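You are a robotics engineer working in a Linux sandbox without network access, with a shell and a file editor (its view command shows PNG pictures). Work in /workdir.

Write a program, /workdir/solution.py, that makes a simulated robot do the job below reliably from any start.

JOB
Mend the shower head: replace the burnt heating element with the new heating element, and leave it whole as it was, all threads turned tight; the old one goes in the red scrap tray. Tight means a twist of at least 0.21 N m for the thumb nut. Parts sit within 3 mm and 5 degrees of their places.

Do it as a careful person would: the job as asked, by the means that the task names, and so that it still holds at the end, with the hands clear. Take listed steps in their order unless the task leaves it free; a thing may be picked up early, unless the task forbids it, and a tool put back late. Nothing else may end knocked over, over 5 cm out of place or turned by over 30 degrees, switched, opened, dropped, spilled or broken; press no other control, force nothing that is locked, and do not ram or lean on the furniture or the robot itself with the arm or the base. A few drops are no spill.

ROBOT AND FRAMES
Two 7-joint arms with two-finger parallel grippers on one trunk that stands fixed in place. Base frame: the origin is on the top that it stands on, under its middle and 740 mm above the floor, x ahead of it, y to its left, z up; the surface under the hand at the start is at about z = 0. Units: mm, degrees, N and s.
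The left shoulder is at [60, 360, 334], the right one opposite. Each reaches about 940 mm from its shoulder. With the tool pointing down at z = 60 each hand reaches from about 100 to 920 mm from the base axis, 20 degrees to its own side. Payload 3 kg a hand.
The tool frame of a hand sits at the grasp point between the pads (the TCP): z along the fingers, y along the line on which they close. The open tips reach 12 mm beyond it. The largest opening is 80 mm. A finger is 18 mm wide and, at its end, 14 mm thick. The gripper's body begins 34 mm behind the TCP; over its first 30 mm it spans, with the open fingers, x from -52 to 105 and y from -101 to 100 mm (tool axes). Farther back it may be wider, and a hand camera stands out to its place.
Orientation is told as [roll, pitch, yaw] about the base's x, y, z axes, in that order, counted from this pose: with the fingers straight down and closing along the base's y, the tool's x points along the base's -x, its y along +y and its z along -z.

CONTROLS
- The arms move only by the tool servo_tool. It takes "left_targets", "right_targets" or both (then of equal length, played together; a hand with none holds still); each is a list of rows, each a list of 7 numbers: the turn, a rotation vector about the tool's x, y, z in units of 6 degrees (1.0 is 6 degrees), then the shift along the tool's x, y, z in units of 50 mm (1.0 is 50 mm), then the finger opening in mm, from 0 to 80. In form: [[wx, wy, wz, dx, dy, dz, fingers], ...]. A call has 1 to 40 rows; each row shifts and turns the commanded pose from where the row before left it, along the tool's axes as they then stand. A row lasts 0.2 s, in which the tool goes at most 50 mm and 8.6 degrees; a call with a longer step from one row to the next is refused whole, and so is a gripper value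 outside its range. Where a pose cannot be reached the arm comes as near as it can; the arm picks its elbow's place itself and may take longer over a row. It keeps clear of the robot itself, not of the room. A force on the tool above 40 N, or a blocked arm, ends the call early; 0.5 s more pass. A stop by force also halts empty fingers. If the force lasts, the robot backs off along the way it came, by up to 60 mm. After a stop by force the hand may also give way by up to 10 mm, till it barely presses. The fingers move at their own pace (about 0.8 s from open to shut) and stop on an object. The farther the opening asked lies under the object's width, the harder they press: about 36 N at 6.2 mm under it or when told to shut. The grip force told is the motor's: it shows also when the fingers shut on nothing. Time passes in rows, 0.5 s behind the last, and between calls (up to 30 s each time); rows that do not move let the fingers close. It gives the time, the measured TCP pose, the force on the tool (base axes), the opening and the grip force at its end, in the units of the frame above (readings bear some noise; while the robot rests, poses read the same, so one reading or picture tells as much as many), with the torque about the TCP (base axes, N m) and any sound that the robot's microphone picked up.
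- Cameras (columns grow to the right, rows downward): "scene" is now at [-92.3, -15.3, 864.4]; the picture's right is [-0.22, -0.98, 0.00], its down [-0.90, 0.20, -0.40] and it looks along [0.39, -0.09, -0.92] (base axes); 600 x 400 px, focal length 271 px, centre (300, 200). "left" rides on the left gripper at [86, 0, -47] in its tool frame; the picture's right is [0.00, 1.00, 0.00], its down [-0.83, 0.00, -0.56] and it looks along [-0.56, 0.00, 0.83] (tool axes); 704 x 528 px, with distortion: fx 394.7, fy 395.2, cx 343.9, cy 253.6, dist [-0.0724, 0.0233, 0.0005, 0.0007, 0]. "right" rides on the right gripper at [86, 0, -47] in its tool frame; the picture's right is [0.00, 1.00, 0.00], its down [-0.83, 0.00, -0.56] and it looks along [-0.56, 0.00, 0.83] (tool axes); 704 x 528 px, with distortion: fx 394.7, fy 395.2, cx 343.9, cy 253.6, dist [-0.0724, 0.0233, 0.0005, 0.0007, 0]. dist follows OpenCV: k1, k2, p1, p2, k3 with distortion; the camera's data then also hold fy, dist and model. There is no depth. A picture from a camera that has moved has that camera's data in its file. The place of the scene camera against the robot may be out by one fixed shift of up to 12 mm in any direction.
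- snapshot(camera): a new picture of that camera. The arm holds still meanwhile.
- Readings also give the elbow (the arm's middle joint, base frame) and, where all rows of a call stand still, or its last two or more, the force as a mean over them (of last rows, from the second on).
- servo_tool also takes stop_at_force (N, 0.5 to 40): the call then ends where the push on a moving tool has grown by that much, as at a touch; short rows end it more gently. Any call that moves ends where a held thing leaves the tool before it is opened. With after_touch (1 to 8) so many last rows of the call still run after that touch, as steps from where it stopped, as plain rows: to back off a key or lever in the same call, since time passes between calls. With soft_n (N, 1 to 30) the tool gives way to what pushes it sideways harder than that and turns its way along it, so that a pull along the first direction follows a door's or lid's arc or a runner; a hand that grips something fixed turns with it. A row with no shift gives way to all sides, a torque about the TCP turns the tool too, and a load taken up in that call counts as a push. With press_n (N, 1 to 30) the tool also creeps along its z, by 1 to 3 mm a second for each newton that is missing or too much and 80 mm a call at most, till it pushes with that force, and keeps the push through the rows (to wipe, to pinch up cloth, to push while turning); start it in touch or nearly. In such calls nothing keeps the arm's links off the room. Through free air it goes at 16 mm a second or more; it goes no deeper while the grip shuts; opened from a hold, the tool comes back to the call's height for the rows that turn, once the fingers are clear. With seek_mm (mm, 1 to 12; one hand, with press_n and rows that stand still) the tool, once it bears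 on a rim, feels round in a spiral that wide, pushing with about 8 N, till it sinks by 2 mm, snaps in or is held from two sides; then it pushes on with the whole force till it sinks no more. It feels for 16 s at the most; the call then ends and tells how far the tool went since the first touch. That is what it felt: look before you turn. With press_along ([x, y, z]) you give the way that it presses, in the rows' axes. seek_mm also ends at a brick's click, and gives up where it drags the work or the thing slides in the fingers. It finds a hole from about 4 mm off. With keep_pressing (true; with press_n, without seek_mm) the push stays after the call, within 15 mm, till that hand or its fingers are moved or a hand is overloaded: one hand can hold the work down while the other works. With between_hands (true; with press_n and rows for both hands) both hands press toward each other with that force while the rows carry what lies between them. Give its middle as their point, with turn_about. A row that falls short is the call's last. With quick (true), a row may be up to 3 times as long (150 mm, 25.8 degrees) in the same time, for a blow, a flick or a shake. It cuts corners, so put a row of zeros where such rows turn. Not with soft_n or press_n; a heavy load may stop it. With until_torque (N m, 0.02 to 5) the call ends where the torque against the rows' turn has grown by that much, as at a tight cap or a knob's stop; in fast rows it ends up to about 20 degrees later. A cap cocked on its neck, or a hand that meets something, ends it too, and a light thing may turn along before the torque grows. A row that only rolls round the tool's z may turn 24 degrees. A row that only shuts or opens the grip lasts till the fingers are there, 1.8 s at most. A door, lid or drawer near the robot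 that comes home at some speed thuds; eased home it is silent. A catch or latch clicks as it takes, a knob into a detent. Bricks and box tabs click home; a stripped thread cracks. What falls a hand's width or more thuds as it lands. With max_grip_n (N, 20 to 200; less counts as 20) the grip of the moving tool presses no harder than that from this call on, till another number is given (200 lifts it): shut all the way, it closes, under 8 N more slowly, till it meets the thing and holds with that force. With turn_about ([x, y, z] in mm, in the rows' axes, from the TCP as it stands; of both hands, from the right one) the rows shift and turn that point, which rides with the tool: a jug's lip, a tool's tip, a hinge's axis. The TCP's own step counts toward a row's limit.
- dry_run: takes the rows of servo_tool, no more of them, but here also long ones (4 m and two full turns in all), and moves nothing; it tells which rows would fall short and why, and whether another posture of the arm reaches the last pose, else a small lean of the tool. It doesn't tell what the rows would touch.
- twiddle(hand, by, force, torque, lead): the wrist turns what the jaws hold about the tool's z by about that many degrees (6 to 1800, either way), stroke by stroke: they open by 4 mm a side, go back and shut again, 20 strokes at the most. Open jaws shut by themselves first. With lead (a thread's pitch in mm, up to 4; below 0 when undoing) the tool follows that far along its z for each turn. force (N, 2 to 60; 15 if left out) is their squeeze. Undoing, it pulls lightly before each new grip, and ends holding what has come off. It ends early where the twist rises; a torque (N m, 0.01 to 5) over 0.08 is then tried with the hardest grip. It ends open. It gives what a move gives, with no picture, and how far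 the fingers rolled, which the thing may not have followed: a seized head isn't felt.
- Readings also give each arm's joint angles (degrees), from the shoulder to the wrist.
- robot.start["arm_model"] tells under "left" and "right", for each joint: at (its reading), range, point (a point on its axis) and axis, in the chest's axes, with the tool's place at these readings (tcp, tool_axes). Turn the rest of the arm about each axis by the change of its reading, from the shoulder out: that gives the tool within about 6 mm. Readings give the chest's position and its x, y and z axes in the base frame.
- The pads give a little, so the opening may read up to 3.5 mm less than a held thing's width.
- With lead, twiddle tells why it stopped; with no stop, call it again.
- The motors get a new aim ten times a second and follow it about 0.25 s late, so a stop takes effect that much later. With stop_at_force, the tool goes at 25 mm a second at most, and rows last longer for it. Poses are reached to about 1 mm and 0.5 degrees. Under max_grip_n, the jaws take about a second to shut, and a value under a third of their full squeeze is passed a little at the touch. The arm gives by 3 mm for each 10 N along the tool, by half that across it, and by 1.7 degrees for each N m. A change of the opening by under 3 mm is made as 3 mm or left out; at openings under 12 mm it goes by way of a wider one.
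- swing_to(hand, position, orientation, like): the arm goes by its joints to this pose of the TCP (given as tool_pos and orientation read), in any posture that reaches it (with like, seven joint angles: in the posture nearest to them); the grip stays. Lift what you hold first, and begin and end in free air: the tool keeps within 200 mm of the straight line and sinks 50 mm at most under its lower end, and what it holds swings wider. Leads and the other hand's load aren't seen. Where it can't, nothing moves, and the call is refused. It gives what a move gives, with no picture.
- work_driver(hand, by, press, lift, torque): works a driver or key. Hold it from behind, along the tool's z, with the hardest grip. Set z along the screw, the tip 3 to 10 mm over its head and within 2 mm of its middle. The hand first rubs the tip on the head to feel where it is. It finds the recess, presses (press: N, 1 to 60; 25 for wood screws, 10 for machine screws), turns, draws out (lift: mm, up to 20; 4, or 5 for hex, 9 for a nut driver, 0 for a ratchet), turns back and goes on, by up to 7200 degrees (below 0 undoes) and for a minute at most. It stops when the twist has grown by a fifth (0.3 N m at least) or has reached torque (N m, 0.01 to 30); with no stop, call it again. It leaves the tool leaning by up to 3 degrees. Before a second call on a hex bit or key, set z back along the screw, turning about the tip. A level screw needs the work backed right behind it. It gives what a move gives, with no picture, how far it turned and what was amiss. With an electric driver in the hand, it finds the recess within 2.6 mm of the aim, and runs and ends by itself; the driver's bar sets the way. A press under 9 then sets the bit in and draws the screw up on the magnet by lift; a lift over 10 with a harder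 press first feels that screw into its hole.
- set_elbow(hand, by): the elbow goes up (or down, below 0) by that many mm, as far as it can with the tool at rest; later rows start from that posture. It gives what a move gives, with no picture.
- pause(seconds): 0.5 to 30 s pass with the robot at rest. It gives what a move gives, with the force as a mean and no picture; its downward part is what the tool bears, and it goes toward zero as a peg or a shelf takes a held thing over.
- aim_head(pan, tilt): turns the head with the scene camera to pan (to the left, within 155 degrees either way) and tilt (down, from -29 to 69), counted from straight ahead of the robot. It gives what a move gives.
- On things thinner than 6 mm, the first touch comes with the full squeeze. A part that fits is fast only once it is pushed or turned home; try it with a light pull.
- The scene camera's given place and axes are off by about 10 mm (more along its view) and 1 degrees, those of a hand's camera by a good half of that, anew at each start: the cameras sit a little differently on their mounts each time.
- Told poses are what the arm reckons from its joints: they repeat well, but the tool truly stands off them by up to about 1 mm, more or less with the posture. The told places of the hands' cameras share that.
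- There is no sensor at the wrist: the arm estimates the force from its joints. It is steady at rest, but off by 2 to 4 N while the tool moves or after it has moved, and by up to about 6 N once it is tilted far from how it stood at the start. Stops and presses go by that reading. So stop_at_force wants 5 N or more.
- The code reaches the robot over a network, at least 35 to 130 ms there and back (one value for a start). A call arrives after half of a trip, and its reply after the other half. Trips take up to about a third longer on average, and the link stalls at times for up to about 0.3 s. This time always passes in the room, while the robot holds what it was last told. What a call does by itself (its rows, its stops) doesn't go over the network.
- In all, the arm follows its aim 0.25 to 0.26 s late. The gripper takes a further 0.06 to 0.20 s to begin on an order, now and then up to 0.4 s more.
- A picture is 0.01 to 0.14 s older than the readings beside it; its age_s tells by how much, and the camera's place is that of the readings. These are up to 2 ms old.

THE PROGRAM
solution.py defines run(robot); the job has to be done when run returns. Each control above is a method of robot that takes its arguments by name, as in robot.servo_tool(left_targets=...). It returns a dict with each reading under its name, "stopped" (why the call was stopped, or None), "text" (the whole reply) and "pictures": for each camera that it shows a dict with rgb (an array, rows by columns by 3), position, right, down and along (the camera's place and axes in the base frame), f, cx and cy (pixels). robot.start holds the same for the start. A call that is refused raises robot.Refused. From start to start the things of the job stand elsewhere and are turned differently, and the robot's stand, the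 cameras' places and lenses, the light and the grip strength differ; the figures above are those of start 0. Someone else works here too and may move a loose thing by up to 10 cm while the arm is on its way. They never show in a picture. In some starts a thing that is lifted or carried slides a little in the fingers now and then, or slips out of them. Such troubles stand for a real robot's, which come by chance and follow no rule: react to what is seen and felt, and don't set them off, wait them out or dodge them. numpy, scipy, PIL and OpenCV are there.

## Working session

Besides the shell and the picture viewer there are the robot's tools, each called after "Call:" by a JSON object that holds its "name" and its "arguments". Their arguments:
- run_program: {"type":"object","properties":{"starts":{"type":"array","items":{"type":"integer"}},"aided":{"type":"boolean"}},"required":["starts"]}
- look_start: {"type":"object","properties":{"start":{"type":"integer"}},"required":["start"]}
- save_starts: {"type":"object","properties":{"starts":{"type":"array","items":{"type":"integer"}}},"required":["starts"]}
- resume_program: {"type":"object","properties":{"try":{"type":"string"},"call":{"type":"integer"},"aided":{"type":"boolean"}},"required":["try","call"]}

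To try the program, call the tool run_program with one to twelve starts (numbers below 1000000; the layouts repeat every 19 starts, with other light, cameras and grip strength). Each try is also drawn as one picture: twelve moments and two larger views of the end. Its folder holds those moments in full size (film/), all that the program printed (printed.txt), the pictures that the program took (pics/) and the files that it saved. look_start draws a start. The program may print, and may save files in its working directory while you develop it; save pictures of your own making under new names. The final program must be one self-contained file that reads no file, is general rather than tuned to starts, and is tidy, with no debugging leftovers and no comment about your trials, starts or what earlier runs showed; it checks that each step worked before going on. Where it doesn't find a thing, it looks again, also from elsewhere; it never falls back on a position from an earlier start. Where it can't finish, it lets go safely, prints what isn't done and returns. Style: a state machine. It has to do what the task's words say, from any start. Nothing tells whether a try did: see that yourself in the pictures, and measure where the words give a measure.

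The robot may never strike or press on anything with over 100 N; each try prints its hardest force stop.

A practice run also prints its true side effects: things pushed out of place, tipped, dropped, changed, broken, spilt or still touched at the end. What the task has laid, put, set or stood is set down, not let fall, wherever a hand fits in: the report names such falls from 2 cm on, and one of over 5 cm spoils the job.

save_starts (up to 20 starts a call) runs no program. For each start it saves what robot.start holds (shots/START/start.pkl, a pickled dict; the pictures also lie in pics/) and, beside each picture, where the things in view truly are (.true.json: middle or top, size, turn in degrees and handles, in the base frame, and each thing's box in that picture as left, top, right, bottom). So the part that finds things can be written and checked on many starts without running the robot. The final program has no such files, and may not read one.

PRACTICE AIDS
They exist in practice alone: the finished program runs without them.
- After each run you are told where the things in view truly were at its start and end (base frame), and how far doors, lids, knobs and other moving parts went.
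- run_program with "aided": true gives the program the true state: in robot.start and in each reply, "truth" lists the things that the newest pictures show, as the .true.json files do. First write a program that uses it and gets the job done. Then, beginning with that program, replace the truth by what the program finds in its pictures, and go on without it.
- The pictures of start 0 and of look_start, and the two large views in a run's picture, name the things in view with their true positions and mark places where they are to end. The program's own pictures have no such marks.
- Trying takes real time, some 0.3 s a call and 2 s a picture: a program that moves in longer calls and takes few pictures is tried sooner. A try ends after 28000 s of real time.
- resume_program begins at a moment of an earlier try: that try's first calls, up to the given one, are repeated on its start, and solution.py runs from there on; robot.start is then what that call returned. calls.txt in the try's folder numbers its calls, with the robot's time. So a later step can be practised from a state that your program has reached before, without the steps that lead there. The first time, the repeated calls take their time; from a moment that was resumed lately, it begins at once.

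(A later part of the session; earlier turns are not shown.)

```bash
cd /workdir; cat src/e_plan.py src/z_debug.py
```

```text
# --------------------------------------------------------------------------- what is where, and how to move it

TILTS = (0.0, 18.0, 32.0, SLANT, -15.0, -25.0)   # the hand's tilts on the bench, in the order of preference
RIGHTING = ((-25.0, 50.0), (50.0, -25.0))        # from one to the other turns a part far enough to tip on to its next face


class Place(Enum):
    BENCH = auto()
    TRAY = auto()
    ROD = auto()
    ON_SPRAY_HEAD = auto()


@dataclass
class Move:
    """One part's way from where it is to a goal. `grasp` and `release` are the tool's poses."""
    part: Part
    goal: Place
    arm: Arm
    grasp: Pose
    release: Pose
    in_hand: Pose   # the part's pose in the tool's frame
    cost: float

    @property
    def put(self):
        """The part's pose when it is let go."""
        return self.release @ self.in_hand


def opening_for(part):
    return part.width + 17


def stands(pose):
    return pose.lean < 45


def grasp_point(part, pose, tilt):
    """Where the fingers take the part: high enough for their tips to clear what it rests on."""
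    point = pose(part.hold * UP) if stands(pose) else pose(part.middle) + 5 * UP
    tips = 12 * math.cos(math.radians(tilt)) + 9 * abs(math.sin(math.radians(tilt)))
    return point + max(0, part.bottom(pose) + tips + 1.5 - point[2]) * UP


def settled(part, pose, level):
    """The resting pose on that level into which the part tips from this pose."""
    top = pose.axes[:, 2] * (-1 if part.reversible and pose.lean > 90 else 1)
    lean = min(part.leans, key=lambda lean: abs(lean - math.degrees(math.acos(np.clip(top[2], -1, 1)))))
    return part.resting(pose(part.middle) * LEVEL + level * UP, lean, math.degrees(math.atan2(top[1], top[0])))


def alike(tool, other, apart):
    """Whether two tool poses put both ends of the gripper's body within that many mm of each other."""
    ends = [[0, -100, -80], [0, 100, -80]]
    return np.linalg.norm(tool(ends) - other(ends), axis=1).max() < apart


def distinct(stances, apart, most):
    """The first few of these (cost, tool pose) that are not alike."""
    chosen = []
    for cost, tool in stances:
        if not any(alike(tool, other, apart) for _, other in chosen):
            chosen.append((cost, tool))
        if len(chosen) == most:
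            break
    return chosen


class World:
    """The things of the job, as last seen."""

    def __init__(self, arms, bench, head, tray):
        self.arms, self.bench, self.head, self.tray = arms, bench, head, tray
        self.mended = (ELEMENT, CORE, FILTER, SPRAY, NUT, CAP)   # what belongs on the rod, from the bottom up
        self.stack = (BURNT, *self.mended[1:])                   # what is seated on it
        self.loose = {}                                          # the poses of the other parts
        self.trail = {}                                          # where each part was last seen or held

    def note(self, seen):
        """Take in the sighting of a loose part."""
        if seen.part is CHAMBER and CORE in self.mended:
            self.mended = (ELEMENT, CHAMBER, RING, *self.mended[2:])
        self.loose[seen.part] = seen.pose
        self.trail[seen.part] = seen.pose(seen.part.middle)

    def forget(self, part):
        self.stack = tuple(other for other in self.stack if other is not part)
        self.loose.pop(part, None)

    def missing(self):
        return [part for part in (BURNT, *self.mended) if part not in self.stack and part not in self.loose]

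    def pose_of(self, part):
        return upright(*self.head[:2], part.seat) if part in self.stack else self.loose[part]

    def place_of(self, at):
        if math.dist(at[:2], self.head[:2]) < 12:
            return Place.ROD
        if math.dist(at[:2], self.head[:2]) < SPRAY.radius and at[2] > SPRAY.seat:
            return Place.ON_SPRAY_HEAD
        inside = np.all(np.abs(self.tray.inverse()(at)[:2]) < np.array(TRAY_SIZE) / 2)
        return Place.TRAY if inside else Place.BENCH

    def find(self, view, part, head, around, reach):
        """Sightings of the part near a point: on the bench, in the tray, on the spray head or on the rod."""
        levels = [(around * LEVEL, reach)]
        if math.dist(around[:2], head[:2]) < reach:
            yield from sightings_on_rod(view, part, head)
            levels += [(head + (SPRAY.seat + NOZZLE_LEVEL) * UP, SPRAY.radius)] * (SPRAY in self.stack)
        others = [(pose(other.middle), other.radius) for other, pose in self.loose.items() if other is not part]
        for middle, radius in levels:
            spots = [spot - part.middle for spot in colour_spots(view, part, middle + part.middle, radius)]
            for spot in [spot for spot in spots if self.can_lie_at(spot, others)][:3]:
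                yield from sightings_at(view, part, spot + TRAY_FLOOR * UP * (self.place_of(spot) is Place.TRAY))

    def can_lie_at(self, spot, others):
        if self.place_of(spot) is Place.ON_SPRAY_HEAD:
            return math.dist(spot[:2], self.head[:2]) > NUT.radius + 5
        taken = any(math.dist(spot[:2], at[:2]) < radius for at, radius in [*others, (self.head, BOWL_RADIUS)])
        return self.bench.is_open(spot) and not taken

    def next_to_fit(self):
        return next((part for part in self.mended if part not in self.stack), None)

    def tasks(self):
        """(part, goal) for what can be done next, the most pressing first. None is left when the job is done."""
        def home(part):
            return Place.TRAY if part is BURNT else Place.BENCH

        places = {part: self.place_of(pose(part.middle)) for part, pose in self.loose.items()}
        on_head = [(part, home(part)) for part in places if places[part] in (Place.ROD, Place.ON_SPRAY_HEAD)]
        if on_head:
            return on_head
        tasks = [(part, home(part)) for part, pose in self.loose.items()
                 if places[part] is not home(part) or not (stands(pose) or part is BURNT)]
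        if BURNT in self.stack:
            return [*tasks, (self.stack[-1], home(self.stack[-1]))]
        part = self.next_to_fit()
        if part is None:
            return tasks
        if part not in dict(tasks):
            tasks.append((part, Place.ROD))
        near = sorted(self.loose, key=lambda other: math.dist(self.loose[other].at, self.loose[part].at))
        return tasks + [(other, Place.BENCH) for other in near[1:] if other is not BURNT
                        and math.dist(self.loose[other].at, self.loose[part].at) < other.radius + 130]

    def posts(self, but):
        """The loose parts as (place, radius, top)."""
        return [(pose(part.middle), np.linalg.norm((pose(part.corners) - pose(part.middle)) * LEVEL, axis=1).max(),
                 pose(part.corners)[:, 2].max()) for part, pose in self.loose.items() if part is not but]

    def skyline(self, part, place=Place.BENCH):
        """What the hand must keep clear of while it has this part at that place."""
        posts = self.posts(but=part)
        if place is not Place.ROD:
            posts += [(self.head, BOWL_RADIUS, BOWL_RIM), (self.head, 8, ROD_TOP)]
            posts += [(self.head, radius, other.seat + height) for other in self.stack if other is not part
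                      for radius, height in other.profile[2:]]
        level = SPRAY.seat + NOZZLE_LEVEL if place is Place.ON_SPRAY_HEAD else 0
        return self.bench.skyline(posts, None if place is Place.TRAY else self.tray, level)

    def stances(self, arm, part, skyline, points, tilt, yaws=None):
        """(cost, tool pose) for the tool at any of these points and yaws, the cheapest first."""
        if yaws is None:
            swivels = np.tile(np.arange(-135.0, 136, 15 if len(points) > 1 else 5), (len(points), 1))
        else:
            swivels = wrapped(np.array(yaws) - arm.bearing(points)[:, None])
        at, swivels = np.repeat(points, swivels.shape[1], axis=0), swivels.ravel()
        axes = tool_axes(np.column_stack([0 * swivels, tilt + 0 * swivels, arm.bearing(at) + swivels]))
        stretch = np.linalg.norm((at + axes @ WRIST - arm.shoulder) * LEVEL, axis=1)
        cost = 0.6 * np.abs(swivels) + 3 * np.maximum(np.abs(stretch - 540) - 150, 0)
        cost += np.linalg.norm((at - self.head) * LEVEL, axis=1)
        within = (stretch > 230) & (stretch < 760) & (np.linalg.norm((at - arm.shoulder) * LEVEL, axis=1) > 170)
        order = [index for index in np.argsort(cost) if within[index] and abs(swivels[index]) < 150]
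        stances = []
        for first in range(0, len(order), 200):
            some = order[first:first + 200]
            crowding = self.bench.crowding(skyline, hand_points(at[some], axes[some], opening_for(part), arm.shoulder))
            stances += [(cost[i] + 150 * c, Pose(at[i], axes[i])) for i, c in zip(some, crowding) if c < np.inf]
            if np.sum(crowding == 0) > 60:
                break
        return sorted(stances, key=lambda stance: stance[0])

    def grasps(self, arm, part, skyline, pose, tilts):
        """Stances for taking the part at the first of two tilts. A leaning part is taken across its axis,
        and so that a change to the second tilt raises its top."""
        yaws = None
        if 45 < pose.lean < 170:
            heading = math.degrees(math.atan2(pose.axes[1, 2], pose.axes[0, 2]))
            either_way = part.reversible or tilts[0] == tilts[1]
            yaws = [heading, heading + 180] if either_way else [heading + 180 * (tilts[1] > tilts[0])]
        return self.stances(arm, part, skyline, grasp_point(part, pose, tilts[0])[None], tilts[0], yaws)

    def claim(self, part, feet, place=Place.BENCH):
        """Points that the part and the hand will take up at the best of these feet."""
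        skyline = self.skyline(part, place)
        ways = [(cost, arm, tool) for arm in self.arms
                for cost, tool in self.stances(arm, part, skyline, feet + part.hold * UP, part.tilt)[:1]]
        if not ways:
            return np.empty((0, 3))
        _, arm, tool = min(ways, key=lambda way: way[0])
        hand = hand_points(tool.at[None], tool.axes[None], opening_for(part), arm.shoulder)[0]
        return np.vstack([hand, tool.at * LEVEL, tool.at * LEVEL + (part.radius + 10) * circle(12)])

    def free_places(self, part, claimed):
        """Bare places on the mat where the part stands clear of all that is there now and of the claimed points."""
        feet = level_grid(BENCH_MIDDLE, 200, 720, 20).reshape(-1, 3)
        feet = feet[self.bench.read(self.bench.elbow_room, feet) > part.radius + 22]
        others = [(self.head, 95), (self.tray.at, 60), *(post[:2] for post in self.posts(but=None)),
                  *((point, -10) for point in claimed[claimed[:, 2] < part.height + 15])]
        for at, radius in others:
            feet = feet[np.linalg.norm((feet - at) * LEVEL, axis=1) > radius + part.radius + 45]
        return feet

    def parking_places(self, part):
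        """Free places for the part: first those that leave room for the parts that are to be moved after it,
        which are harder to place, and then all."""
        later, claimed = copy(self), [np.empty((0, 3))]
        if BURNT in self.stack:
            later.stack = ()
        waiting = later.next_to_fit()
        if waiting in self.loose and waiting is not part:
            claimed.append(later.claim(waiting, self.loose[waiting].at[None]))
        for other in self.stack if BURNT in self.stack else ():
            if other is BURNT and part is not BURNT:
                claimed.append(later.claim(BURNT, self.tray(TRAY_FLOOR * UP)[None], Place.TRAY))
            elif other is not part:
                claimed.append(later.claim(other, later.free_places(other, np.vstack(claimed))))
            later.stack += (other,)
        return [self.free_places(part, np.vstack(claimed[:count])) for count in (len(claimed), 2, 1)]

    def feet_at(self, part, goal):
        if goal is Place.BENCH:
            return self.parking_places(part)
        return [(self.head + part.seat * UP if goal is Place.ROD else self.tray(TRAY_FLOOR * UP))[None]]

    def releases(self, arm, part, skyline, feet, in_hand, tilt):
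        """Stances at that tilt that bring the held part to rest on any of these feet."""
        held = Pose(np.zeros(3), tool_axes([0, tilt, 0])) @ in_hand
        return self.stances(arm, part, skyline, feet + max(-part.bottom(held), 13) * UP, tilt)

    def tilts_for(self, part, pose, goal):
        """Pairs of tilts, at the grasp and at the release, that bring the part to its goal."""
        if not stands(pose) and goal is not Place.TRAY:
            return RIGHTING
        at_rod = Place.ROD in (self.place_of(pose(part.middle)), goal)
        return [(tilt, tilt) for tilt in ([part.tilt] if at_rod else TILTS)]

    def ways(self, part, pose, goal, pairs, most):
        """Moves of the part from that pose to a goal with any of these pairs of tilts, the best first."""
        here, there = self.skyline(part, self.place_of(pose(part.middle))), self.skyline(part, goal)
        for feet in self.feet_at(part, goal):
            for tilts in pairs:
                moves = []
                for arm in self.arms:
                    grasps = distinct(self.grasps(arm, part, here, pose, tilts), 20, 25)
                    if grasps:
                        releases = self.releases(arm, part, there, feet, grasps[0][1].inverse() @ pose, tilts[1])
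                        moves += [Move(part, goal, arm, grasp, release, grasp.inverse() @ pose, first + second)
                                  for second, release in distinct(releases, 45, most) for first, grasp in grasps]
                yield from sorted(moves, key=lambda move: move.cost)

    def moves(self, part, goal):
        """Ways to bring the part to its goal; then ways to a place from which the hand can get on with it."""
        pose = self.pose_of(part)
        if stands(pose):
            pose = upright(*(pose(part.hold * UP) - part.hold * UP))
        elif part.width < 1.9 * part.radius:
            return   # overturned, it is too wide for the fingers
        onward = self.tilts_for(part, pose, goal)
        yield from self.ways(part, pose, goal, onward, 5)
        if self.place_of(pose.at) is not Place.ROD:
            skyline = self.skyline(part)
            for move in self.ways(part, pose, Place.BENCH, [(tilt, tilt) for tilt in TILTS], 20):
                easy = 100 + math.dist(move.put.at[:2], self.head[:2])
                if any(cost < easy for arm in self.arms for tilts in onward
                       for cost, _ in self.grasps(arm, part, skyline, move.put, tilts)[:1]):
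                    yield move

    def escapes(self, move):
        """Ways to put down the part that is held on this move."""
        arm, part, skyline = move.arm, move.part, self.skyline(move.part)
        for feet in self.parking_places(part):
            releases = self.releases(arm, part, skyline, feet, move.in_hand, arm.polar(move.release)[4])
            for _, release in distinct(releases, 45, 10):
                yield replace(move, goal=Place.BENCH, release=release)

    def vantages(self, skyline, spot):
        """(arm, stops) that bring a hand's camera high over a spot or near it, the nearest first."""
        places = level_grid(spot * LEVEL + (TRAVEL + 25) * UP, 120, 120, 120).reshape(-1, 3)
        stances = [(math.dist(at[:2], spot[:2]) + abs(math.dist(at[:2], arm.shoulder[:2]) - 450) / 3, arm, at)
                   for arm in self.arms for at in places if math.dist(at[:2], arm.shoulder[:2]) > 250 and at[0] > 100]
        for _, arm, at in sorted(stances, key=lambda stance: stance[0]):
            yield arm, self.crossing(arm, skyline, arm.aim, arm.stance(at, 30))

    def crossing(self, arm, skyline, start, end, load=np.empty((0, 3))):
        """The poses between which the hand crosses from above `start` to above `end`, with points that it carries."""
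        height = min(start.at[2], end.at[2]) + 30 if len(load) else TRAVEL
        way = arm.between(at_height(start, height), at_height(end, height), np.linspace(0, 1, 30))
        at, axes = np.array([pose.at for pose in way]), np.array([pose.axes for pose in way])
        points = [hand_points(at, axes, 65, arm.shoulder), at[:, None] + load @ axes.transpose(0, 2, 1)]
        height += max(0, self.bench.headroom(skyline, np.concatenate(points, axis=1)))
        return [at_height(start, max(height, start.at[2])), at_height(end, max(height, end.at[2]))]

    def carrying(self, move, skyline, start):
        """The crossing of a move, from `start` on."""
        load = move.in_hand(np.vstack([move.part.corners, np.zeros(3)]))
        return self.crossing(move.arm, skyline, start, move.release, load)


# ------------------------------------------------------------------ DEBUG (not part of the final file)
import pickle as _pk, builtins as _bi, traceback as _tb, io as _io, zlib as _zl, base64 as _b64, time as _tm
np.set_printoptions(suppress=True, linewidth=200, precision=1)
_LOG = open('log.txt', 'w')
_D = dict(clock=0.0, n=0, calls=0, truth={}, job=None, rd={}, saved={}, resume=None)
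_PARTS = {p.name: p for p in (CAP, NUT, SPRAY, FILTER, RING, CHAMBER, CORE, BURNT, ELEMENT)}
def log(*a): _bi.print('%6.1f #%d' % (_D['clock'], _D['calls']), *a, file=_LOG, flush=True)
def print(*a): log('PRINT', *a); _bi.print('%.0f' % _D['clock'], *a)
class _Spy:
    def __init__(s, robot): s._r = robot; s.start = robot.start; s.Refused = robot.Refused
    def __getattr__(s, name):
        def call(**k):
            _D['calls'] += 1
            try: rep = getattr(s._r, name)(**k)
            except s.Refused as e: log('REFUSED', name, str(e)[:200]); raise
            _D['clock'] = rep.get('clock', _D['clock'])
            extra = ' / '.join(l for l in rep['text'].split('\n') if not l.startswith(('left_', 'right_', 'clock', 'chest', 'head pan')) and 'joints allow' not in l and 'stops so far' not in l and 'as much as was asked' not in l)[:160]
            if name == 'servo_tool':
                h = 'left' if 'left_targets' in k else 'right'; _D['rd'] = {a: b for a, b in rep.items() if a not in ('pictures', 'text', 'truth')}
                opts = {a: b for a, b in k.items() if 'targets' not in a and a != 'press_along'}
                log('   ', h[0], len(k[h + '_targets']), opts or '', 'p', rep[h + '_tool_pos'], 'o', rep[h + '_orientation'], 'F', rep[h + '_wrist_force'], 'Tz', rep[h + '_ft_torque'][2], 'gap', rep[h + '_finger_gap'], extra)
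            elif name == 'swing_to':
                h = k['hand']; log('    swing', h[0], rep[h + '_tool_pos'], rep[h + '_joint angles'], extra)
            elif name == 'dry_run':
                if 'every row is in reach' not in rep['text']: log('    dry', list(k)[0][0], extra)
            elif name == 'snapshot':
                _D['n'] += 1; cam = k['camera']; job = _D['job']
                t = rep.get('truth') or []
                if isinstance(t, dict): t = t.get('things', t)
                _D['truth'] = {x['name']: x for x in t}
                mount = job.scene_mount if cam == 'scene' else job.arms[cam == 'right'].mount
                pic = dict(rep['pictures'][cam]); pic['rgb'] = cv2.imencode('.png', np.asarray(pic['rgb']))[1]
                name_ = 'my%03d_%s_%s_%s' % (_D['n'], cam, _D.get('state'), job.move.part.name.replace(' ', '-') if job.move else '')
                _pk.dump(dict(pic=pic, truth=t, rd=_D['rd'], mount=np.array(mount), heads=[a.head for a in job.arms]), open(name_ + '.pkl', 'wb'))
                log('    snap', name_)
            return rep
        return call
def _true(part):
    t = _D['truth'].get({ELEMENT: 'heating element', CORE: 'heating chamber'}.get(part, part.name))
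    return t and 'TRUE %s foot %s tilt %s' % (t['centre'], t['foot_top_z'][0], t['tilt'])
class _P(_pk.Pickler):
    def persistent_id(s, o):
        if isinstance(o, Part): return ('part', o.name)
        if isinstance(o, _Spy): return ('robot',)
        if isinstance(o, Enum): return ('enum', type(o).__name__, o.name)
        if isinstance(o, type) and globals().get(o.__name__) is o and o.__module__ == __name__: return ('cls', o.__name__)
        if isinstance(o, Bench): return ('bench',)
        if isinstance(o, dict) and 'text' in o: return ('reply', {a: b for a, b in o.items() if a not in ('pictures', 'truth', 'text')})
def _save(job, name):
    b = _io.BytesIO(); _P(b, 4).dump(job)
    with open('states.pk', 'ab') as f:
        if job.world and _D.get('bench') is not job.world.bench:
            _D['bench'] = job.world.bench; _pk.dump(('bench', 0, _zl.compress(_pk.dumps(job.world.bench.__dict__))), f)
        _pk.dump((name, _D['calls'], b.getvalue()), f)
def _load(robot, blob):
    name, calls, data, bench = _pk.loads(_b64.b64decode(blob))
    class U(_pk.Unpickler):
        def persistent_load(s, i):
            if i[0] == 'part': return _PARTS[i[1]]
            if i[0] == 'robot': return robot
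            if i[0] == 'enum': return globals()[i[1]][i[2]]
            if i[0] == 'cls': return globals()[i[1]]
            if i[0] == 'reply': return dict(i[1], text='')
            b = Bench.__new__(Bench); b.__dict__.update(_pk.loads(_zl.decompress(bench))); return b
    _D['calls'] = calls
    return U(_io.BytesIO(data)).load(), State[name.upper()]
def _state(name):
    f = getattr(Job, name)
    def g(self):
        if _D['resume']:
            s, _D['resume'] = _D['resume'], None
            return s
        _D['state'] = name; _D['job'] = self; log(name.upper(), self.move.part.name if self.move else '')
        _save(self, name); t0 = _tm.process_time()
        nxt = f(self)
        if name == 'choose' and nxt is State.APPROACH:
            m = self.move; log('  move', m.part.name, m.goal.name, m.arm.side, m.grasp.at, m.arm.polar(m.grasp)[4:], '->', m.release.at, m.arm.polar(m.release)[4:], 'cost %d cpu %.1f' % (m.cost, _tm.process_time() - t0))
        if name == 'calibrate': log('  cal', self.rough_head, [(a.mount.round(2).tolist(), a.head) for a in self.arms])
        return nxt
    setattr(Job, name, g)
for _s in State:
    if _s is not State.END: _state(_s.name.lower())
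def _spy(name, fmt):
    f = globals()[name]
    def g(*a, **k):
        out = f(*a, **k); log('  ', name, fmt(a, out)); return out
    globals()[name] = g
_spy('find_nozzles', lambda a, o: o and '%s lean %.2f n %d' % (o[0].at, o[0].lean, len(o[1])))
_best = best_of
def best_of(sightings, *a):
    S = list(sightings); part = S and max(S, key=lambda s: s.score).part; shown = []
    for s in sorted(S, key=lambda s: -s.score):
        if len(shown) < 2 and all(math.dist(s.pose.at, o.pose.at) > 3 for o in shown): shown.append(s)
    log('   best', part and part.name[-12:], ' | '.join('%s lean %.0f %.2f(%.2f %.2f %.2f)' % (s.pose(s.part.middle), s.pose.lean, s.score, s.share, s.within, s.outside) for s in shown), part and _true(part))
    return _best(S, *a)
_BLOB = None
def run(robot):
    try:
        if _BLOB:
            job, _D['resume'] = _load(_Spy(robot), _BLOB); job.run()
        else: Job(_Spy(robot)).run()
    except Exception: print(_tb.format_exc()[-900:])
```

```bash
cd /workdir; cat src/b_sight.py
```

```text
# --------------------------------------------------------------------------- seeing

SEEN = 0.62       # the least score of a sighting
SEEN_AFAR = 0.7   # the same for the scene camera, whose few pixels match by chance more often


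class View:
    """One picture with its camera; `mount` corrects the told camera pose (degrees, mm)."""

    def __init__(self, picture, mount=np.zeros(6)):
        self.rgb = np.asarray(picture['rgb'])
        axes = np.array([picture['right'], picture['down'], picture['along']], float).T
        self.told = Pose(np.array(picture['position'], float), Rotation.from_matrix(axes).as_matrix())
        self.focal = np.array([picture['f'], picture.get('fy', picture['f'])], float)
        self.centre = np.array([picture['cx'], picture['cy']], float)
        self.bend = np.array(picture.get('dist', np.zeros(5)), float)
        self.lab = cv2.GaussianBlur(cv2.cvtColor(self.rgb.astype(np.float32) / 255, cv2.COLOR_RGB2Lab), (0, 0), 0.8)
        self.remount(mount)

    def remount(self, mount):
        self.camera = self.told @ Pose(mount[3:], turn(mount[:3]))

    def pixels(self, points):
        """Where points show in the picture; far outside it for points out of sight."""
        local = self.camera.inverse()(points)
        flat = local[..., :2] / np.maximum(local[..., 2:], 1.0)
        x, y = flat[..., 0], flat[..., 1]
        square = x * x + y * y
        k1, k2, p1, p2, k3 = self.bend
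        radial = 1 + square * (k1 + square * (k2 + square * k3))
        bent = np.stack([x * radial + 2 * p1 * x * y + p2 * (square + 2 * x * x),
                         y * radial + 2 * p2 * x * y + p1 * (square + 2 * y * y)], -1)
        return np.where((square < 3)[..., None], bent * self.focal + self.centre, -1e4)

    def sights(self, pixels):
        """The lines of sight through pixels, in the camera's axes."""
        lens = np.array([[self.focal[0], 0, self.centre[0]], [0, self.focal[1], self.centre[1]], [0, 0, 1]])
        flat = cv2.undistortPoints(np.asarray(pixels, float).reshape(-1, 1, 2), lens, self.bend).reshape(-1, 2)
        return np.column_stack([flat, np.ones(len(flat))])

    def inside(self, pixels):
        return np.all((pixels > 2) & (pixels < np.array(self.rgb.shape[1::-1]) - 3), axis=-1)

    @staticmethod
    def sample(image, pixels):
        """The image at a two-dimensional array of pixels."""
        return cv2.remap(image, pixels.astype(np.float32), None, cv2.INTER_LINEAR, borderMode=cv2.BORDER_REPLICATE)

    def contrast(self, pixels, normals):
        """How much the colour changes across edges that lie at these pixels."""
        step = self.sample(self.lab, pixels + normals) - self.sample(self.lab, pixels - normals)
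        return np.linalg.norm(step, axis=-1)

    def pixel_size(self, point):
        return np.linalg.norm(point - self.camera.at) / self.focal[0]

    @cached_property
    def colours(self):
        """A mask for each colour, judged against the mat so that light and colour cast drop out."""
        log = np.log(cv2.GaussianBlur(self.rgb.astype(np.float32), (0, 0), 0.7) + 8)
        tint = np.dstack([log[..., 0] - log[..., 1], log[..., 2] - log[..., 1], log[..., 1]])
        bench = self.pixels(level_grid(np.array([225.0, 0, 0]), 225, 600, 8)).reshape(-1, 2)
        bench = bench[self.inside(bench)]
        seen = self.sample(tint, bench[None])[0] if len(bench) > 100 else tint[::8, ::8].reshape(-1, 3)
        green = -seen[:, 0] - seen[:, 1]
        red, blue, light = np.moveaxis(tint - np.median(seen[green >= np.percentile(green, 55)], axis=0), -1, 0)
        plain = (red > 0.08) & (red < 0.6) & (red + blue > 0.17) & (blue - red < 0.3)
        pale = (red > 0.05) & (red < 0.6) & (red + blue + 0.4 * light > 0.25) & (blue - red < 0.3) & (light > 0.1)
        masks = dict(mat=(red + blue < 0.15) & (red < 0.2) & (blue - red < 0.3) & (light > -1.2) & ~pale,
                     blue=blue - red > 0.45,
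                     red=(red > 0.8) & (blue > -0.6),
                     brass=(red - blue > 0.6) & (blue < -0.25),
                     pale=pale,
                     grey=plain & (light < 0.4),
                     dark=plain & (light < -0.25))
        return {name: mask.astype(np.float32) for name, mask in masks.items()}

    def shows(self, colours, points):
        """For a two-dimensional array of points: 1 where they show one of these colours, else 0."""
        pixels = self.pixels(points)
        return np.max([self.sample(self.colours[colour], pixels) for colour in colours], axis=0) * self.inside(pixels)


def level_grid(middle, reach_x, reach_y, step):
    """A level grid of points round `middle`, indexed by x and then y."""
    xs, ys = np.meshgrid(np.arange(-reach_x, reach_x + 1e-6, step), np.arange(-reach_y, reach_y + 1e-6, step),
                         indexing='ij')
    return middle + np.dstack([xs, ys, np.zeros_like(xs)])


def disc(radius):
    """A round mask with that radius in cells."""
    span = np.arange(-math.ceil(radius), math.ceil(radius) + 1)
    return (np.hypot(span[:, None], span) <= radius + 0.3).astype(np.uint8)


def on_plane(camera, sights, plane):
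    """Where lines of sight meet the xy plane of a pose, in that pose's x and y."""
    eye = plane.inverse() @ camera
    ways = sights @ eye.axes.T
    return eye.at[:2] - ways[:, :2] * (eye.at[2] / ways[:, 2:])


def visible_edges(part, eye):
    """Points and directions of the edges of a part that show from `eye`, all in the part's frame."""
    circles = part.corners[np.any(part.corners * LEVEL, axis=1)]
    points, ways = [circles], [unit(np.cross(UP, circles))]
    distance, bearing = math.hypot(*eye[:2]), math.atan2(eye[1], eye[0])
    for (radius, low), (radius_above, high) in zip(part.profile, part.profile[1:]):
        if radius == radius_above and radius < distance:
            heights = np.linspace(low, high, int((high - low) / 3) + 2)[1:-1, None]
            for angle in bearing + np.array([-1, 1]) * math.acos(radius / distance):
                points.append(radius * np.array([math.cos(angle), math.sin(angle), 0]) + heights * UP)
                ways.append(np.tile(UP, (len(heights), 1)))
    points, ways = np.vstack(points), np.vstack(ways)
    radii, heights = np.array(part.profile, float).T
    path = points[:, None] + unit(eye - points)[:, None] * np.geomspace(1.5, 80, 14)[:, None]
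    body = np.interp(path[..., 2], heights + 1e-3 * np.arange(len(heights)), radii, left=0, right=0)
    shows = ~np.any(np.hypot(path[..., 0], path[..., 1]) < body - 0.25, axis=1)
    return points[shows], ways[shows]


def nudged(part, pose, change):
    """The pose shifted by change[:3] and turned about the part's middle by change[3:]."""
    axes = turn(change[3:]) @ pose.axes
    return Pose(pose(part.middle) + change[:3] - axes @ part.middle, axes)


def drawn_edges(view, part, pose):
    """The part's edge points that lie in the picture, with their pixels and normals there."""
    points, ways = visible_edges(part, pose.inverse()(view.camera.at))
    pixels = view.pixels(pose(points))
    along = unit(view.pixels(pose(points + 0.3 * ways)) - pixels)
    keep = view.inside(pixels)
    return points[keep], pixels[keep], along[keep, ::-1] * [1, -1]


def slide_to_edges(view, part, pose, reach):
    """The pose shifted sideways, by up to `reach`, to where its edges meet most contrast."""
    points, _, normals = drawn_edges(view, part, pose)
    if len(points) < 20:
        return pose
    pixel = view.pixel_size(pose.at)
    step = max(0.7, 1.5 * pixel, reach / 12)
    shifts = level_grid(np.zeros(3), step * (reach // step), step * (reach // step), step).reshape(-1, 3)
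    contrast = view.contrast(view.pixels(pose(points) + shifts[:, None]), 0.8 * step / pixel * normals)
    return pose.shifted(shifts[np.argmax(np.mean(contrast / (contrast + 8), axis=1))])


def fit_edges(view, part, pose, spread):
    """Fit the pose to the picture's edges, as far as `spread` (mm, degrees) lets each of its six
    coordinates move. Returns the pose and the share of the part's edges that were found."""
    spread = np.maximum(np.asarray(spread, float), 1e-3)
    change, share = np.zeros(6), 0.0
    for window in np.round(np.geomspace(max(4, 1.5 / view.pixel_size(pose.at)), 2, 6)):
        points, pixels, normals = drawn_edges(view, part, nudged(part, pose, change))
        if len(points) < 20:
            return pose, 0.0
        offsets = np.arange(-window, window + 0.1, 0.25)
        contrast = view.contrast(pixels[:, None] + offsets[:, None] * normals[:, None], normals[:, None])
        best = contrast.argmax(axis=1)
        miss = offsets[best]
        found = (contrast.max(axis=1) > 3) & (np.abs(miss) < window)
        share = np.sum(found & (np.abs(miss) < 1.3)) / (len(found) + 25)   # a few edges fit by chance
        slopes = np.column_stack([
            np.sum((view.pixels(nudged(part, pose, change + 0.1 * way)(points)) - pixels) * normals, axis=1) / 0.1
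            for way in np.eye(6)])
        step = np.zeros(6)
        for _ in range(4):
            weight = 0.1 * found / (1 + ((miss - slopes @ step) / (window / 3)) ** 2) ** 2
            step = np.linalg.solve(slopes.T @ (weight[:, None] * slopes) + np.diag(spread ** -2),
                                   slopes.T @ (weight * miss) - change / spread ** 2)
        change += step
    return nudged(part, pose, change), share


def colour_match(view, part, pose, shifts=np.zeros((1, 3))):
    """For each shift of the pose: the share of the part's colours within its outline, and just outside it."""
    corners, middle = pose(part.corners), pose(part.middle)
    outline = corners[np.argmax(view.pixels(corners) @ circle(24)[:, :2].T, axis=0)]
    spokes = np.vstack([outline, (outline + np.roll(outline, 1, axis=0)) / 2]) - middle
    return [view.shows(part.colours, middle + shifts[:, None] + np.vstack([s * spokes for s in scales])).mean(axis=1)
            for scales in ((0.5, 0.7, 0.88), (1.12, 1.3))]


def colour_spots(view, part, around, reach):
    """Points at the level of `around` where a patch of the part's colour and size shows, the best first."""
    cell, radius = 2.0, part.radius
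    grid = level_grid(around, reach + radius + 10, reach + radius + 10, cell)
    shows = view.shows(part.colours, grid)
    inner, outer = (cv2.filter2D(shows, -1, disc(r / cell).astype(np.float32)) for r in (radius, radius + 9))
    area, ring_area = disc(radius / cell).sum(), disc((radius + 9) / cell).sum() - disc(radius / cell).sum()
    score = inner / area - (outer - inner) / ring_area
    peaks = (score >= cv2.dilate(score, disc(radius / cell))) & (score > 0.2)
    spots = []
    for spot in grid[peaks][np.argsort(-score[peaks])]:
        if np.linalg.norm(spot - around) <= reach and all(np.linalg.norm(spot - s) > radius for s in spots):
            spots.append(spot)
    return spots


@dataclass
class Sighting:
    part: Part
    pose: Pose
    score: float
    share: float = 0
    within: float = 0
    outside: float = 0


def best_of(sightings, least=SEEN):
    """The best of these sightings, or None if none is good enough."""
    best = max(sightings, key=lambda sighting: sighting.score, default=None)
    return best if best and best.score > least else None


def sighting(view, part, guess, reach, spread, stands_out=True):
    """The part fitted to the picture near a guess, scored by its edges and its colour."""
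    pose, share = fit_edges(view, part, slide_to_edges(view, part, guess, reach), spread)
    within, outside = colour_match(view, part, pose)
    doubt = 0.15 if 'pale' in part.colours else 0   # much else in the room is pale
    return Sighting(part, pose, share + 0.5 * (within[0] - outside[0] * stands_out) - doubt, share, within[0], outside[0])


def sightings_at(view, part, spot):
    """The part resting at the level of `spot` and near it: one sighting for each of its leans."""
    shifts = level_grid(np.zeros(3), part.radius, part.radius, part.radius / 6).reshape(-1, 3)
    for lean in part.leans:
        guesses = []
        for heading in range(0, 180 if part.reversible else 360, 15) if lean % 180 else [0]:
            pose = part.resting(spot, lean, heading)
            match = np.subtract(*colour_match(view, part, pose, shifts))
            guesses.append((match.max(), pose.shifted(shifts[match.argmax()])))
        guesses.sort(key=lambda guess: -guess[0])
        yield max((sighting(view, part, pose, 5, (3, 3, 0, 0, 0, 15)) for _, pose in guesses[:6]), key=lambda s: s.score)


def sightings_on_rod(view, part, head):
    """The part on the rod: at its seat, and at the heights that match its colour best."""
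    seated = upright(*head[:2], part.seat)
    yield sighting(view, part, seated, 3, (1, 1, 2, 1, 1, 0), stands_out=False)   # the bowl behind it is pale, too
    rises = np.arange(3, ROD_TOP - part.seat + 1, 3)[:, None] * UP
    for rise in rises[np.argsort(-np.subtract(*colour_match(view, part, seated, rises)))[:6]]:
        yield sighting(view, part, seated.shifted(rise), 3, (2, 2, 3, 3, 3, 0))


def find_head(view):
    """Where the axis of the whole shower head meets the bench, from its blue cap on the pale spray head; or None."""
    best, most = None, 0.25
    for spot in colour_spots(view, CAP, BENCH_MIDDLE + (CAP.seat + CAP.height - 4) * UP, 450)[:4]:
        spray = slide_to_edges(view, SPRAY, upright(*spot[:2], SPRAY.seat), 12)
        spray, share = fit_edges(view, SPRAY, spray, (3, 3, 0, 0, 0, 0))
        share *= view.shows(SPRAY.colours, spray(NOZZLE_RADII[1:, None, None] * circle(12) + NOZZLE_LEVEL * UP)).mean()
        if share > most:
            best, most = spray.at * LEVEL, share
    return best


def find_standing(view, part, reach):
    """A sighting of a part that stands upright on the bench, in a picture from afar; or None."""
    spots = colour_spots(view, part, BENCH_MIDDLE + part.middle, reach)
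    return best_of((sighting(view, part, upright(*spot[:2]), 12, (3, 3, 0, 0, 0, 0)) for spot in spots[:8]), SEEN_AFAR)


def is_bare(view, at, radius):
    """Whether nothing but the mat shows round a point."""
    return view.shows(['mat'], at + np.linspace(0, radius, 6)[:, None, None] * circle(12)).mean() > 0.93


def find_tray(view, around, reach):
    """The pose of the scrap tray, from the red patch of its size, or None."""
    cell = 2.0
    grid = level_grid(around * [1, 1, 0] + TRAY_RIM * UP, reach + 100, reach + 100, cell)
    red = cv2.morphologyEx((view.shows(['red'], grid) > 0.5).astype(np.uint8), cv2.MORPH_OPEN, disc(2))
    best, least = None, 24.0
    for outline in cv2.findContours(red, cv2.RETR_EXTERNAL, cv2.CHAIN_APPROX_SIMPLE)[0]:
        corners = cv2.boxPoints(cv2.minAreaRect(grid[outline[:, 0, 1], outline[:, 0, 0], :2].astype(np.float32)))
        short, long = sorted(np.diff(corners[:3].astype(float), axis=0), key=np.linalg.norm)
        misfit = np.abs(np.linalg.norm([short, long], axis=1) - TRAY_SIZE).max()
        if misfit < least:
            best = Pose(np.append(corners.mean(axis=0), 0), turn(math.degrees(math.atan2(*short[::-1])) * UP))
            least = misfit
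    return best


def nozzle_misses(camera, sights, spray):
    """How far the nozzles seen lie off their circles on a spray head at that pose."""
    radii = np.linalg.norm(on_plane(camera, sights, spray @ upright(0, 0, NOZZLE_LEVEL)), axis=1)
    return radii - NOZZLE_RADII[np.abs(radii[:, None] - NOZZLE_RADII).argmin(axis=1)]


def find_nozzles(view, guess, reach):
    """The spray head's pose from its nozzles, near `guess`, and the lines of sight to them; or None."""
    grey = view.rgb.astype(np.float32).mean(axis=2)
    ground = cv2.morphologyEx(grey, cv2.MORPH_CLOSE, np.ones((13, 13), np.uint8))
    _, _, sizes, middles = cv2.connectedComponentsWithStats(((grey < 0.72 * ground) & (ground > 50)).astype(np.uint8))
    middles = middles[(sizes[:, 4] >= 2) & (sizes[:, 2:4].max(axis=1) < 14)]
    if len(middles) < 40:
        return None
    sights = view.sights(middles)
    shifts = level_grid(np.zeros(3), reach, reach, 1.5).reshape(-1, 3)
    scores = []
    for rise in np.arange(-12, 12.1, 3):
        flat = on_plane(view.camera, sights, guess @ upright(0, 0, NOZZLE_LEVEL + rise))
        flat = flat[np.linalg.norm(flat, axis=1) < 45 + 1.5 * reach]
        radii = np.linalg.norm(flat - shifts[:, None, :2], axis=2)
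        hits = np.exp(-np.abs(radii[..., None] - NOZZLE_RADII).min(axis=2) ** 2).sum(axis=1)
        scores.append((hits.max(), *(shifts[hits.argmax()] + rise * UP)))
    pose = guess @ upright(*max(scores)[1:])
    for scale in (0.8, 0.25):
        near = sights[np.abs(nozzle_misses(view.camera, sights, pose)) < 3 * scale]
        if len(near) < 40:
            return None
        fit = least_squares(lambda change: np.append(nozzle_misses(view.camera, near, nudged(SPRAY, pose, change)),
                                                     change / 100), np.zeros(6), loss='cauchy', f_scale=scale)
        pose = nudged(SPRAY, pose, fit.x)
    near = sights[np.abs(nozzle_misses(view.camera, sights, pose)) < 0.35]
    return (pose, near) if len(near) >= 40 else None


def calibrate(sightings):
    """A hand camera's mounting error and the head's axis, from (view, spray head pose, lines of sight) of
    the seated spray head."""
    in_camera = [view.camera.inverse() @ pose for view, pose, _ in sightings]

    def misses(unknown):
        mount = Pose(unknown[3:6], turn(unknown[:3]))
        out = [unknown[:3] / 0.6, unknown[3:6] / 7]
        for (view, _, _), seen in zip(sightings, in_camera):
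            spray = view.told @ mount @ seen
            out += [(spray(NOZZLE_LEVEL * UP) - [*unknown[6:], SPRAY.seat + NOZZLE_LEVEL]) / 0.4,
                    np.degrees(spray.axes[:2, 2]) / 0.15]
        return np.concatenate(out)

    fit = least_squares(misses, np.append(np.zeros(6), sightings[0][1].at[:2]))
    return fit.x[:6], np.append(fit.x[6:], 0)
```

```bash
cd /workdir; cat dev/lg; dev/lg 043 10 205 240 260; echo ------; dev/lg 043 11 800 850 260
```

```text
#!/bin/sh
# lg run start from to : log lines between two clock times
awk -v a=$3 -v b=$4 '$1+0>=a && $1+0<=b' /workdir/runs/$1_start$2/log.txt | grep -v "snap my" | sed -e 's/heating chamber with its seal ring/core/; s/new heating element/element/; s/stop_at_force/saf/; s/the commanded pose is now the measured one//; s/  */ /g; s/, /,/g' | cut -c1-${5:-210}
 206.9 #116 r 12 p [270.9,39.7,174.4] o [0.2,0.0,-73.6] F [-0.6,-0.9,0.4] Tz 0.06 gap 43.2 
 207.8 #117 r 1 p [269.8,39.6,174.5] o [0.3,0.1,-73.0] F [0.0,-1.4,0.6] Tz 0.04 gap 43.2 
 209.5 #118 r 1 {'max_grip_n': 200} p [270.0,39.6,174.5] o [0.3,0.1,-73.0] F [1.3,-1.0,0.6] Tz 0.05 gap 29.2 
 212.5 #119 r 12 p [270.2,40.3,175.9] o [-0.1,0.2,-162.2] F [1.5,0.1,0.8] Tz -0.17 gap 29.2 
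 213.7 #120 r 4 {'saf': 9} p [270.1,40.2,175.9] o [-0.1,0.3,-162.3] F [1.7,0.8,-1.0] Tz -0.14 gap 29.2 
 215.1 #121 r 4 p [270.1,40.2,175.9] o [-0.2,0.1,-163.1] F [0.6,4.4,1.8] Tz -0.1 gap 29.2 
 216.7 #122 r 1 p [270.1,40.2,175.9] o [-0.2,0.1,-163.1] F [-0.1,-2.1,0.7] Tz -0.12 gap 43.0 
 219.8 #123 r 12 p [270.2,38.1,174.3] o [-0.2,-0.1,-73.7] F [0.3,-1.8,0.2] Tz 0.11 gap 43.0 
 220.6 #124 r 1 p [269.9,38.4,173.4] o [-0.2,-0.1,-73.3] F [-0.1,-0.6,0.2] Tz 0.21 gap 43.0 
 221.7 #125 r 1 {'max_grip_n': 200} p [270.2,38.5,173.4] o [-0.1,-0.1,-73.3] F [1.1,-0.1,0.2] Tz 0.14 gap 29.2 
 224.7 #126 r 12 p [271.7,40.2,174.7] o [0.0,-0.2,175.5] F [-0.9,-1.6,-0.1] Tz -0.11 gap 31.1 stopped in row 12 (right hand): the force on the tool passed its limit at 40 N (the readings are from after the stop); the commanded pose is now the measured on
 224.7 #126 PRINT thumb nut: stopped in row 12 (right hand): the force on the tool passed its limit at 40 N (the readings are from after the stop); 
 224.7 #126 BACK_OFF thumb nut
 225.8 #127 r 40 {'saf': 6.0} p [271.7,40.2,174.7] o [0.0,-0.2,175.4] F [-1.2,-2.1,0.3] Tz -0.08 gap 31.1 
 227.0 #128 r 1 p [271.6,40.2,174.6] o [0.0,-0.2,175.4] F [-1.6,-2.2,-0.1] Tz -0.1 gap 48.2 
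 227.0 #128 LOOK_ROUND thumb nut
 228.4 #129 r 4 p [271.3,39.9,224.9] o [0.0,-0.2,175.4] F [-0.5,-2.7,0.2] Tz -0.17 gap 48.2 
 233.9 #131 r 24 p [380.0,-360.3,539.4] o [0.1,0.0,0.0] F [-0.2,-0.6,-1.0] Tz 0.07 gap 79.9 
 235.9 #132 swing r [379.9,-360.1,539.6] [0.0,-40.5,-0.1,125.1,0.1,95.4,0.0] 
 235.9 #133 CHOOSE 
 235.9 #133 SEARCH 
------
 801.0 #486 r 7 p [219.9,139.7,164.7] o [0.1,0.0,-152.3] F [-1.0,0.9,1.1] Tz -0.05 gap 43.2 
 801.8 #487 r 1 p [219.7,139.9,164.7] o [0.1,0.0,-152.7] F [-1.3,0.3,1.3] Tz -0.04 gap 43.2 
 803.2 #488 r 1 {'max_grip_n': 28.0} p [219.6,140.0,164.7] o [0.1,0.0,-152.7] F [-1.5,-0.1,1.4] Tz -0.07 gap 31.2 
 805.3 #489 r 12 {'until_torque': 0.35} p [219.9,139.8,164.4] o [0.0,-0.1,71.3] F [2.5,-0.5,0.5] Tz -0.06 gap 30.6 stopped in row 7 (right hand): the torque grew by the amount asked; 
 806.3 #490 r 1 p [219.9,139.8,164.4] o [0.0,-0.1,71.3] F [2.4,-0.6,0.5] Tz -0.26 gap 43.5 
 807.5 #491 r 3 p [219.7,139.9,164.2] o [0.0,0.0,132.3] F [-1.3,-1.9,2.0] Tz -0.03 gap 43.5 
 808.7 #492 r 3 p [220.0,139.9,164.2] o [0.0,0.0,117.1] F [-0.5,0.2,2.8] Tz 0.0 gap 43.5 
 810.0 #493 r 1 {'max_grip_n': 28.0} p [220.1,139.9,164.2] o [0.0,0.0,117.2] F [-0.2,0.2,3.2] Tz -0.01 gap 30.3 
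 810.8 #494 r 1 p [220.1,140.0,164.2] o [0.0,0.0,114.8] F [0.3,-0.7,2.1] Tz 0.25 gap 30.6 
 811.6 #495 r 1 p [220.1,140.1,164.2] o [0.0,0.0,111.8] F [-0.8,0.7,0.4] Tz 0.42 gap 30.9 
 811.6 #495 LET_GO thumb nut
 812.7 #496 r 1 p [220.0,140.1,164.2] o [0.0,0.0,111.2] F [-1.9,0.0,0.3] Tz 0.07 gap 48.0 
 814.5 #497 r 6 p [219.7,139.4,239.7] o [0.0,0.0,111.2] F [0.3,-0.5,0.4] Tz -0.31 gap 48.0 
 814.5 #498 best thumb nut [221.5 139.8 157.6] lean 0 0.92(0.42 0.99 0.00) | [222.4 138.1 160.6] lean 0 0.85(0.36 0.99 0.00) TRUE [220.0,140.0,158.0] foot 152.0 tilt 0
 814.5 #498 LOOK_ROUND thumb nut
 819.3 #500 r 19 p [378.5,-361.2,539.3] o [0.0,0.0,0.0] F [0.2,0.3,-0.3] Tz -0.11 gap 79.8 
 821.5 #501 swing r [380.0,-359.8,539.9] [0.1,-40.6,0.0,125.1,0.0,95.3,0.1] 
 821.5 #502 CHOOSE 
 821.5 #503 move end cap ROD right [252.5 320. 14. ] [ 0. 75.] -> [220.9 140. 180. ] [0. 0.] cost 277 cpu 0.1
 821.5 #503 APPROACH end cap
 828.3 #504 r 33 p [354.3,216.8,335.3] o [-0.1,-0.2,126.6] F [-0.4,-1.2,1.9] Tz -0.17 gap 36.9 right hand out of reach,approached as far as the arm can: row 22 (row 22: the arm would meet the other arm; short by 21.0 mm and 3.0 degrees)
 828.3 #504 PRINT end cap: a pose is out of reach
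 828.3 #504 BACK_OFF end cap
 829.1 #505 r 1 p [354.5,216.4,335.4] o [0.0,-0.2,126.5] F [-0.4,-1.1,1.9] Tz -0.16 gap 36.9 
 829.1 #505 LOOK_ROUND end cap
 833.8 #507 r 20 p [379.6,-359.7,542.8] o [0.1,-0.2,-0.1] F [-0.6,-1.0,0.8] Tz 0.08 gap 79.8 
 834.6 #508 swing r [379.8,-359.6,539.8] [-0.5,-40.6,0.4,125.1,0.3,95.4,-0.2] 
 834.6 #509 CHOOSE 
 834.6 #510 move end cap ROD right [252.5 320. 14. ] [ 0. 90.] -> [220.9 140. 180. ] [0. 0.] cost 436 cpu 0.1
 834.6 #510 APPROACH end cap
 841.4 #511 r 33 p [353.8,217.8,335.2] o [-0.1,-0.2,139.6] F [0.4,-1.5,1.5] Tz -0.06 gap 36.9 right hand out of reach,approached as far as the arm can: row 22 (row 22: the arm would meet the other arm; short by 19.0 mm and 3.0 degrees)
 841.4 #511 PRINT end cap: a pose is out of reach
 841.4 #511 BACK_OFF end cap
 842.2 #512 r 1 p [354.1,217.5,335.3] o [-0.1,-0.2,139.5] F [0.5,-1.4,1.4] Tz -0.05 gap 36.9 
 842.2 #512 LOOK_ROUND end cap
 846.9 #514 r 20 p [377.4,-359.9,541.6] o [-0.4,-0.2,-0.2] F [1.1,-2.1,0.6] Tz -0.31 gap 80.1 
 847.7 #515 swing r [380.1,-359.9,539.9] [0.4,-40.4,-0.3,124.9,-0.1,95.6,0.0] 
 847.7 #516 CHOOSE 
 847.7 #517 dry r right hand would fall short: row 11,12,13 (row 11: the arm would meet the robot's body; short by 12.0 mm and 0.0 degrees; another posture of the arm reaches t
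 847.7 #518 dry r right hand would fall short: row 11,12 (row 11: the arm would meet the robot's body; short by 12.0 mm and 0.0 degrees; no clear posture reaches the last pose f
 847.7 #519 dry r right hand would fall short: row 10,11,12,13,14,15,16,17 (row 10: the arm would meet the other arm; short by 59.0 mm and 0.0 degrees; another posture of 
 847.7 #520 dry r right hand would fall short: row 10,11,12 (row 10: the arm would meet the other arm; short by 59.0 mm and 0.0 degrees; another posture of the arm reaches the 
 847.7 #521 dry r right hand would fall short: row 9,10,11,12,13,14,15,16,17,18,19,20,21,22,23,24 (row 9: the arm would meet the other arm; short by 9.0 mm and 0.0
 847.7 #522 dry r right hand would fall short: row 9,10,11,12 (row 9: the arm would meet the other arm; short by 9.0 mm and 0.0 degrees; another posture of the arm reaches the
 847.7 #523 dry r right hand would fall short: row 11,12,13,14 (row 11: the arm would meet the robot's body; short by 30.0 mm and 0.0 degrees; another posture of the arm reach
 847.7 #524 dry r right hand would fall short: row 11,12 (row 11: the arm would meet the robot's body; short by 30.0 mm and 0.0 degrees; no clear posture reaches the last pose f
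 847.7 #525 dry r right hand would fall short: row 11,12,13 (row 11: the arm would meet the robot's body; short by 24.0 mm and 0.0 degrees; another posture of the arm reaches t
 847.7 #526 dry r right hand would fall short: row 11,12 (row 11: the arm would meet the robot's body; short by 24.0 mm and 0.0 degrees; no clear posture reaches the last pose f
 847.7 #527 dry r right hand would fall short: row 11,12,13 (row 11: the arm would meet the robot's body; short by 21.0 mm and 0.0 degrees; another posture of the arm reaches t
 847.7 #528 dry r right hand would fall short: row 11,12 (row 11: the arm would meet the robot's body; short by 21.0 mm and 0.0 degrees; no clear posture reaches the last pose f
 847.7 #529 move end cap ROD right [252.5 320. 14. ] [ 0. 105.] -> [220.9 140. 180. ] [0. 0.] cost 595 cpu 0.1
 847.7 #529 APPROACH end cap
```

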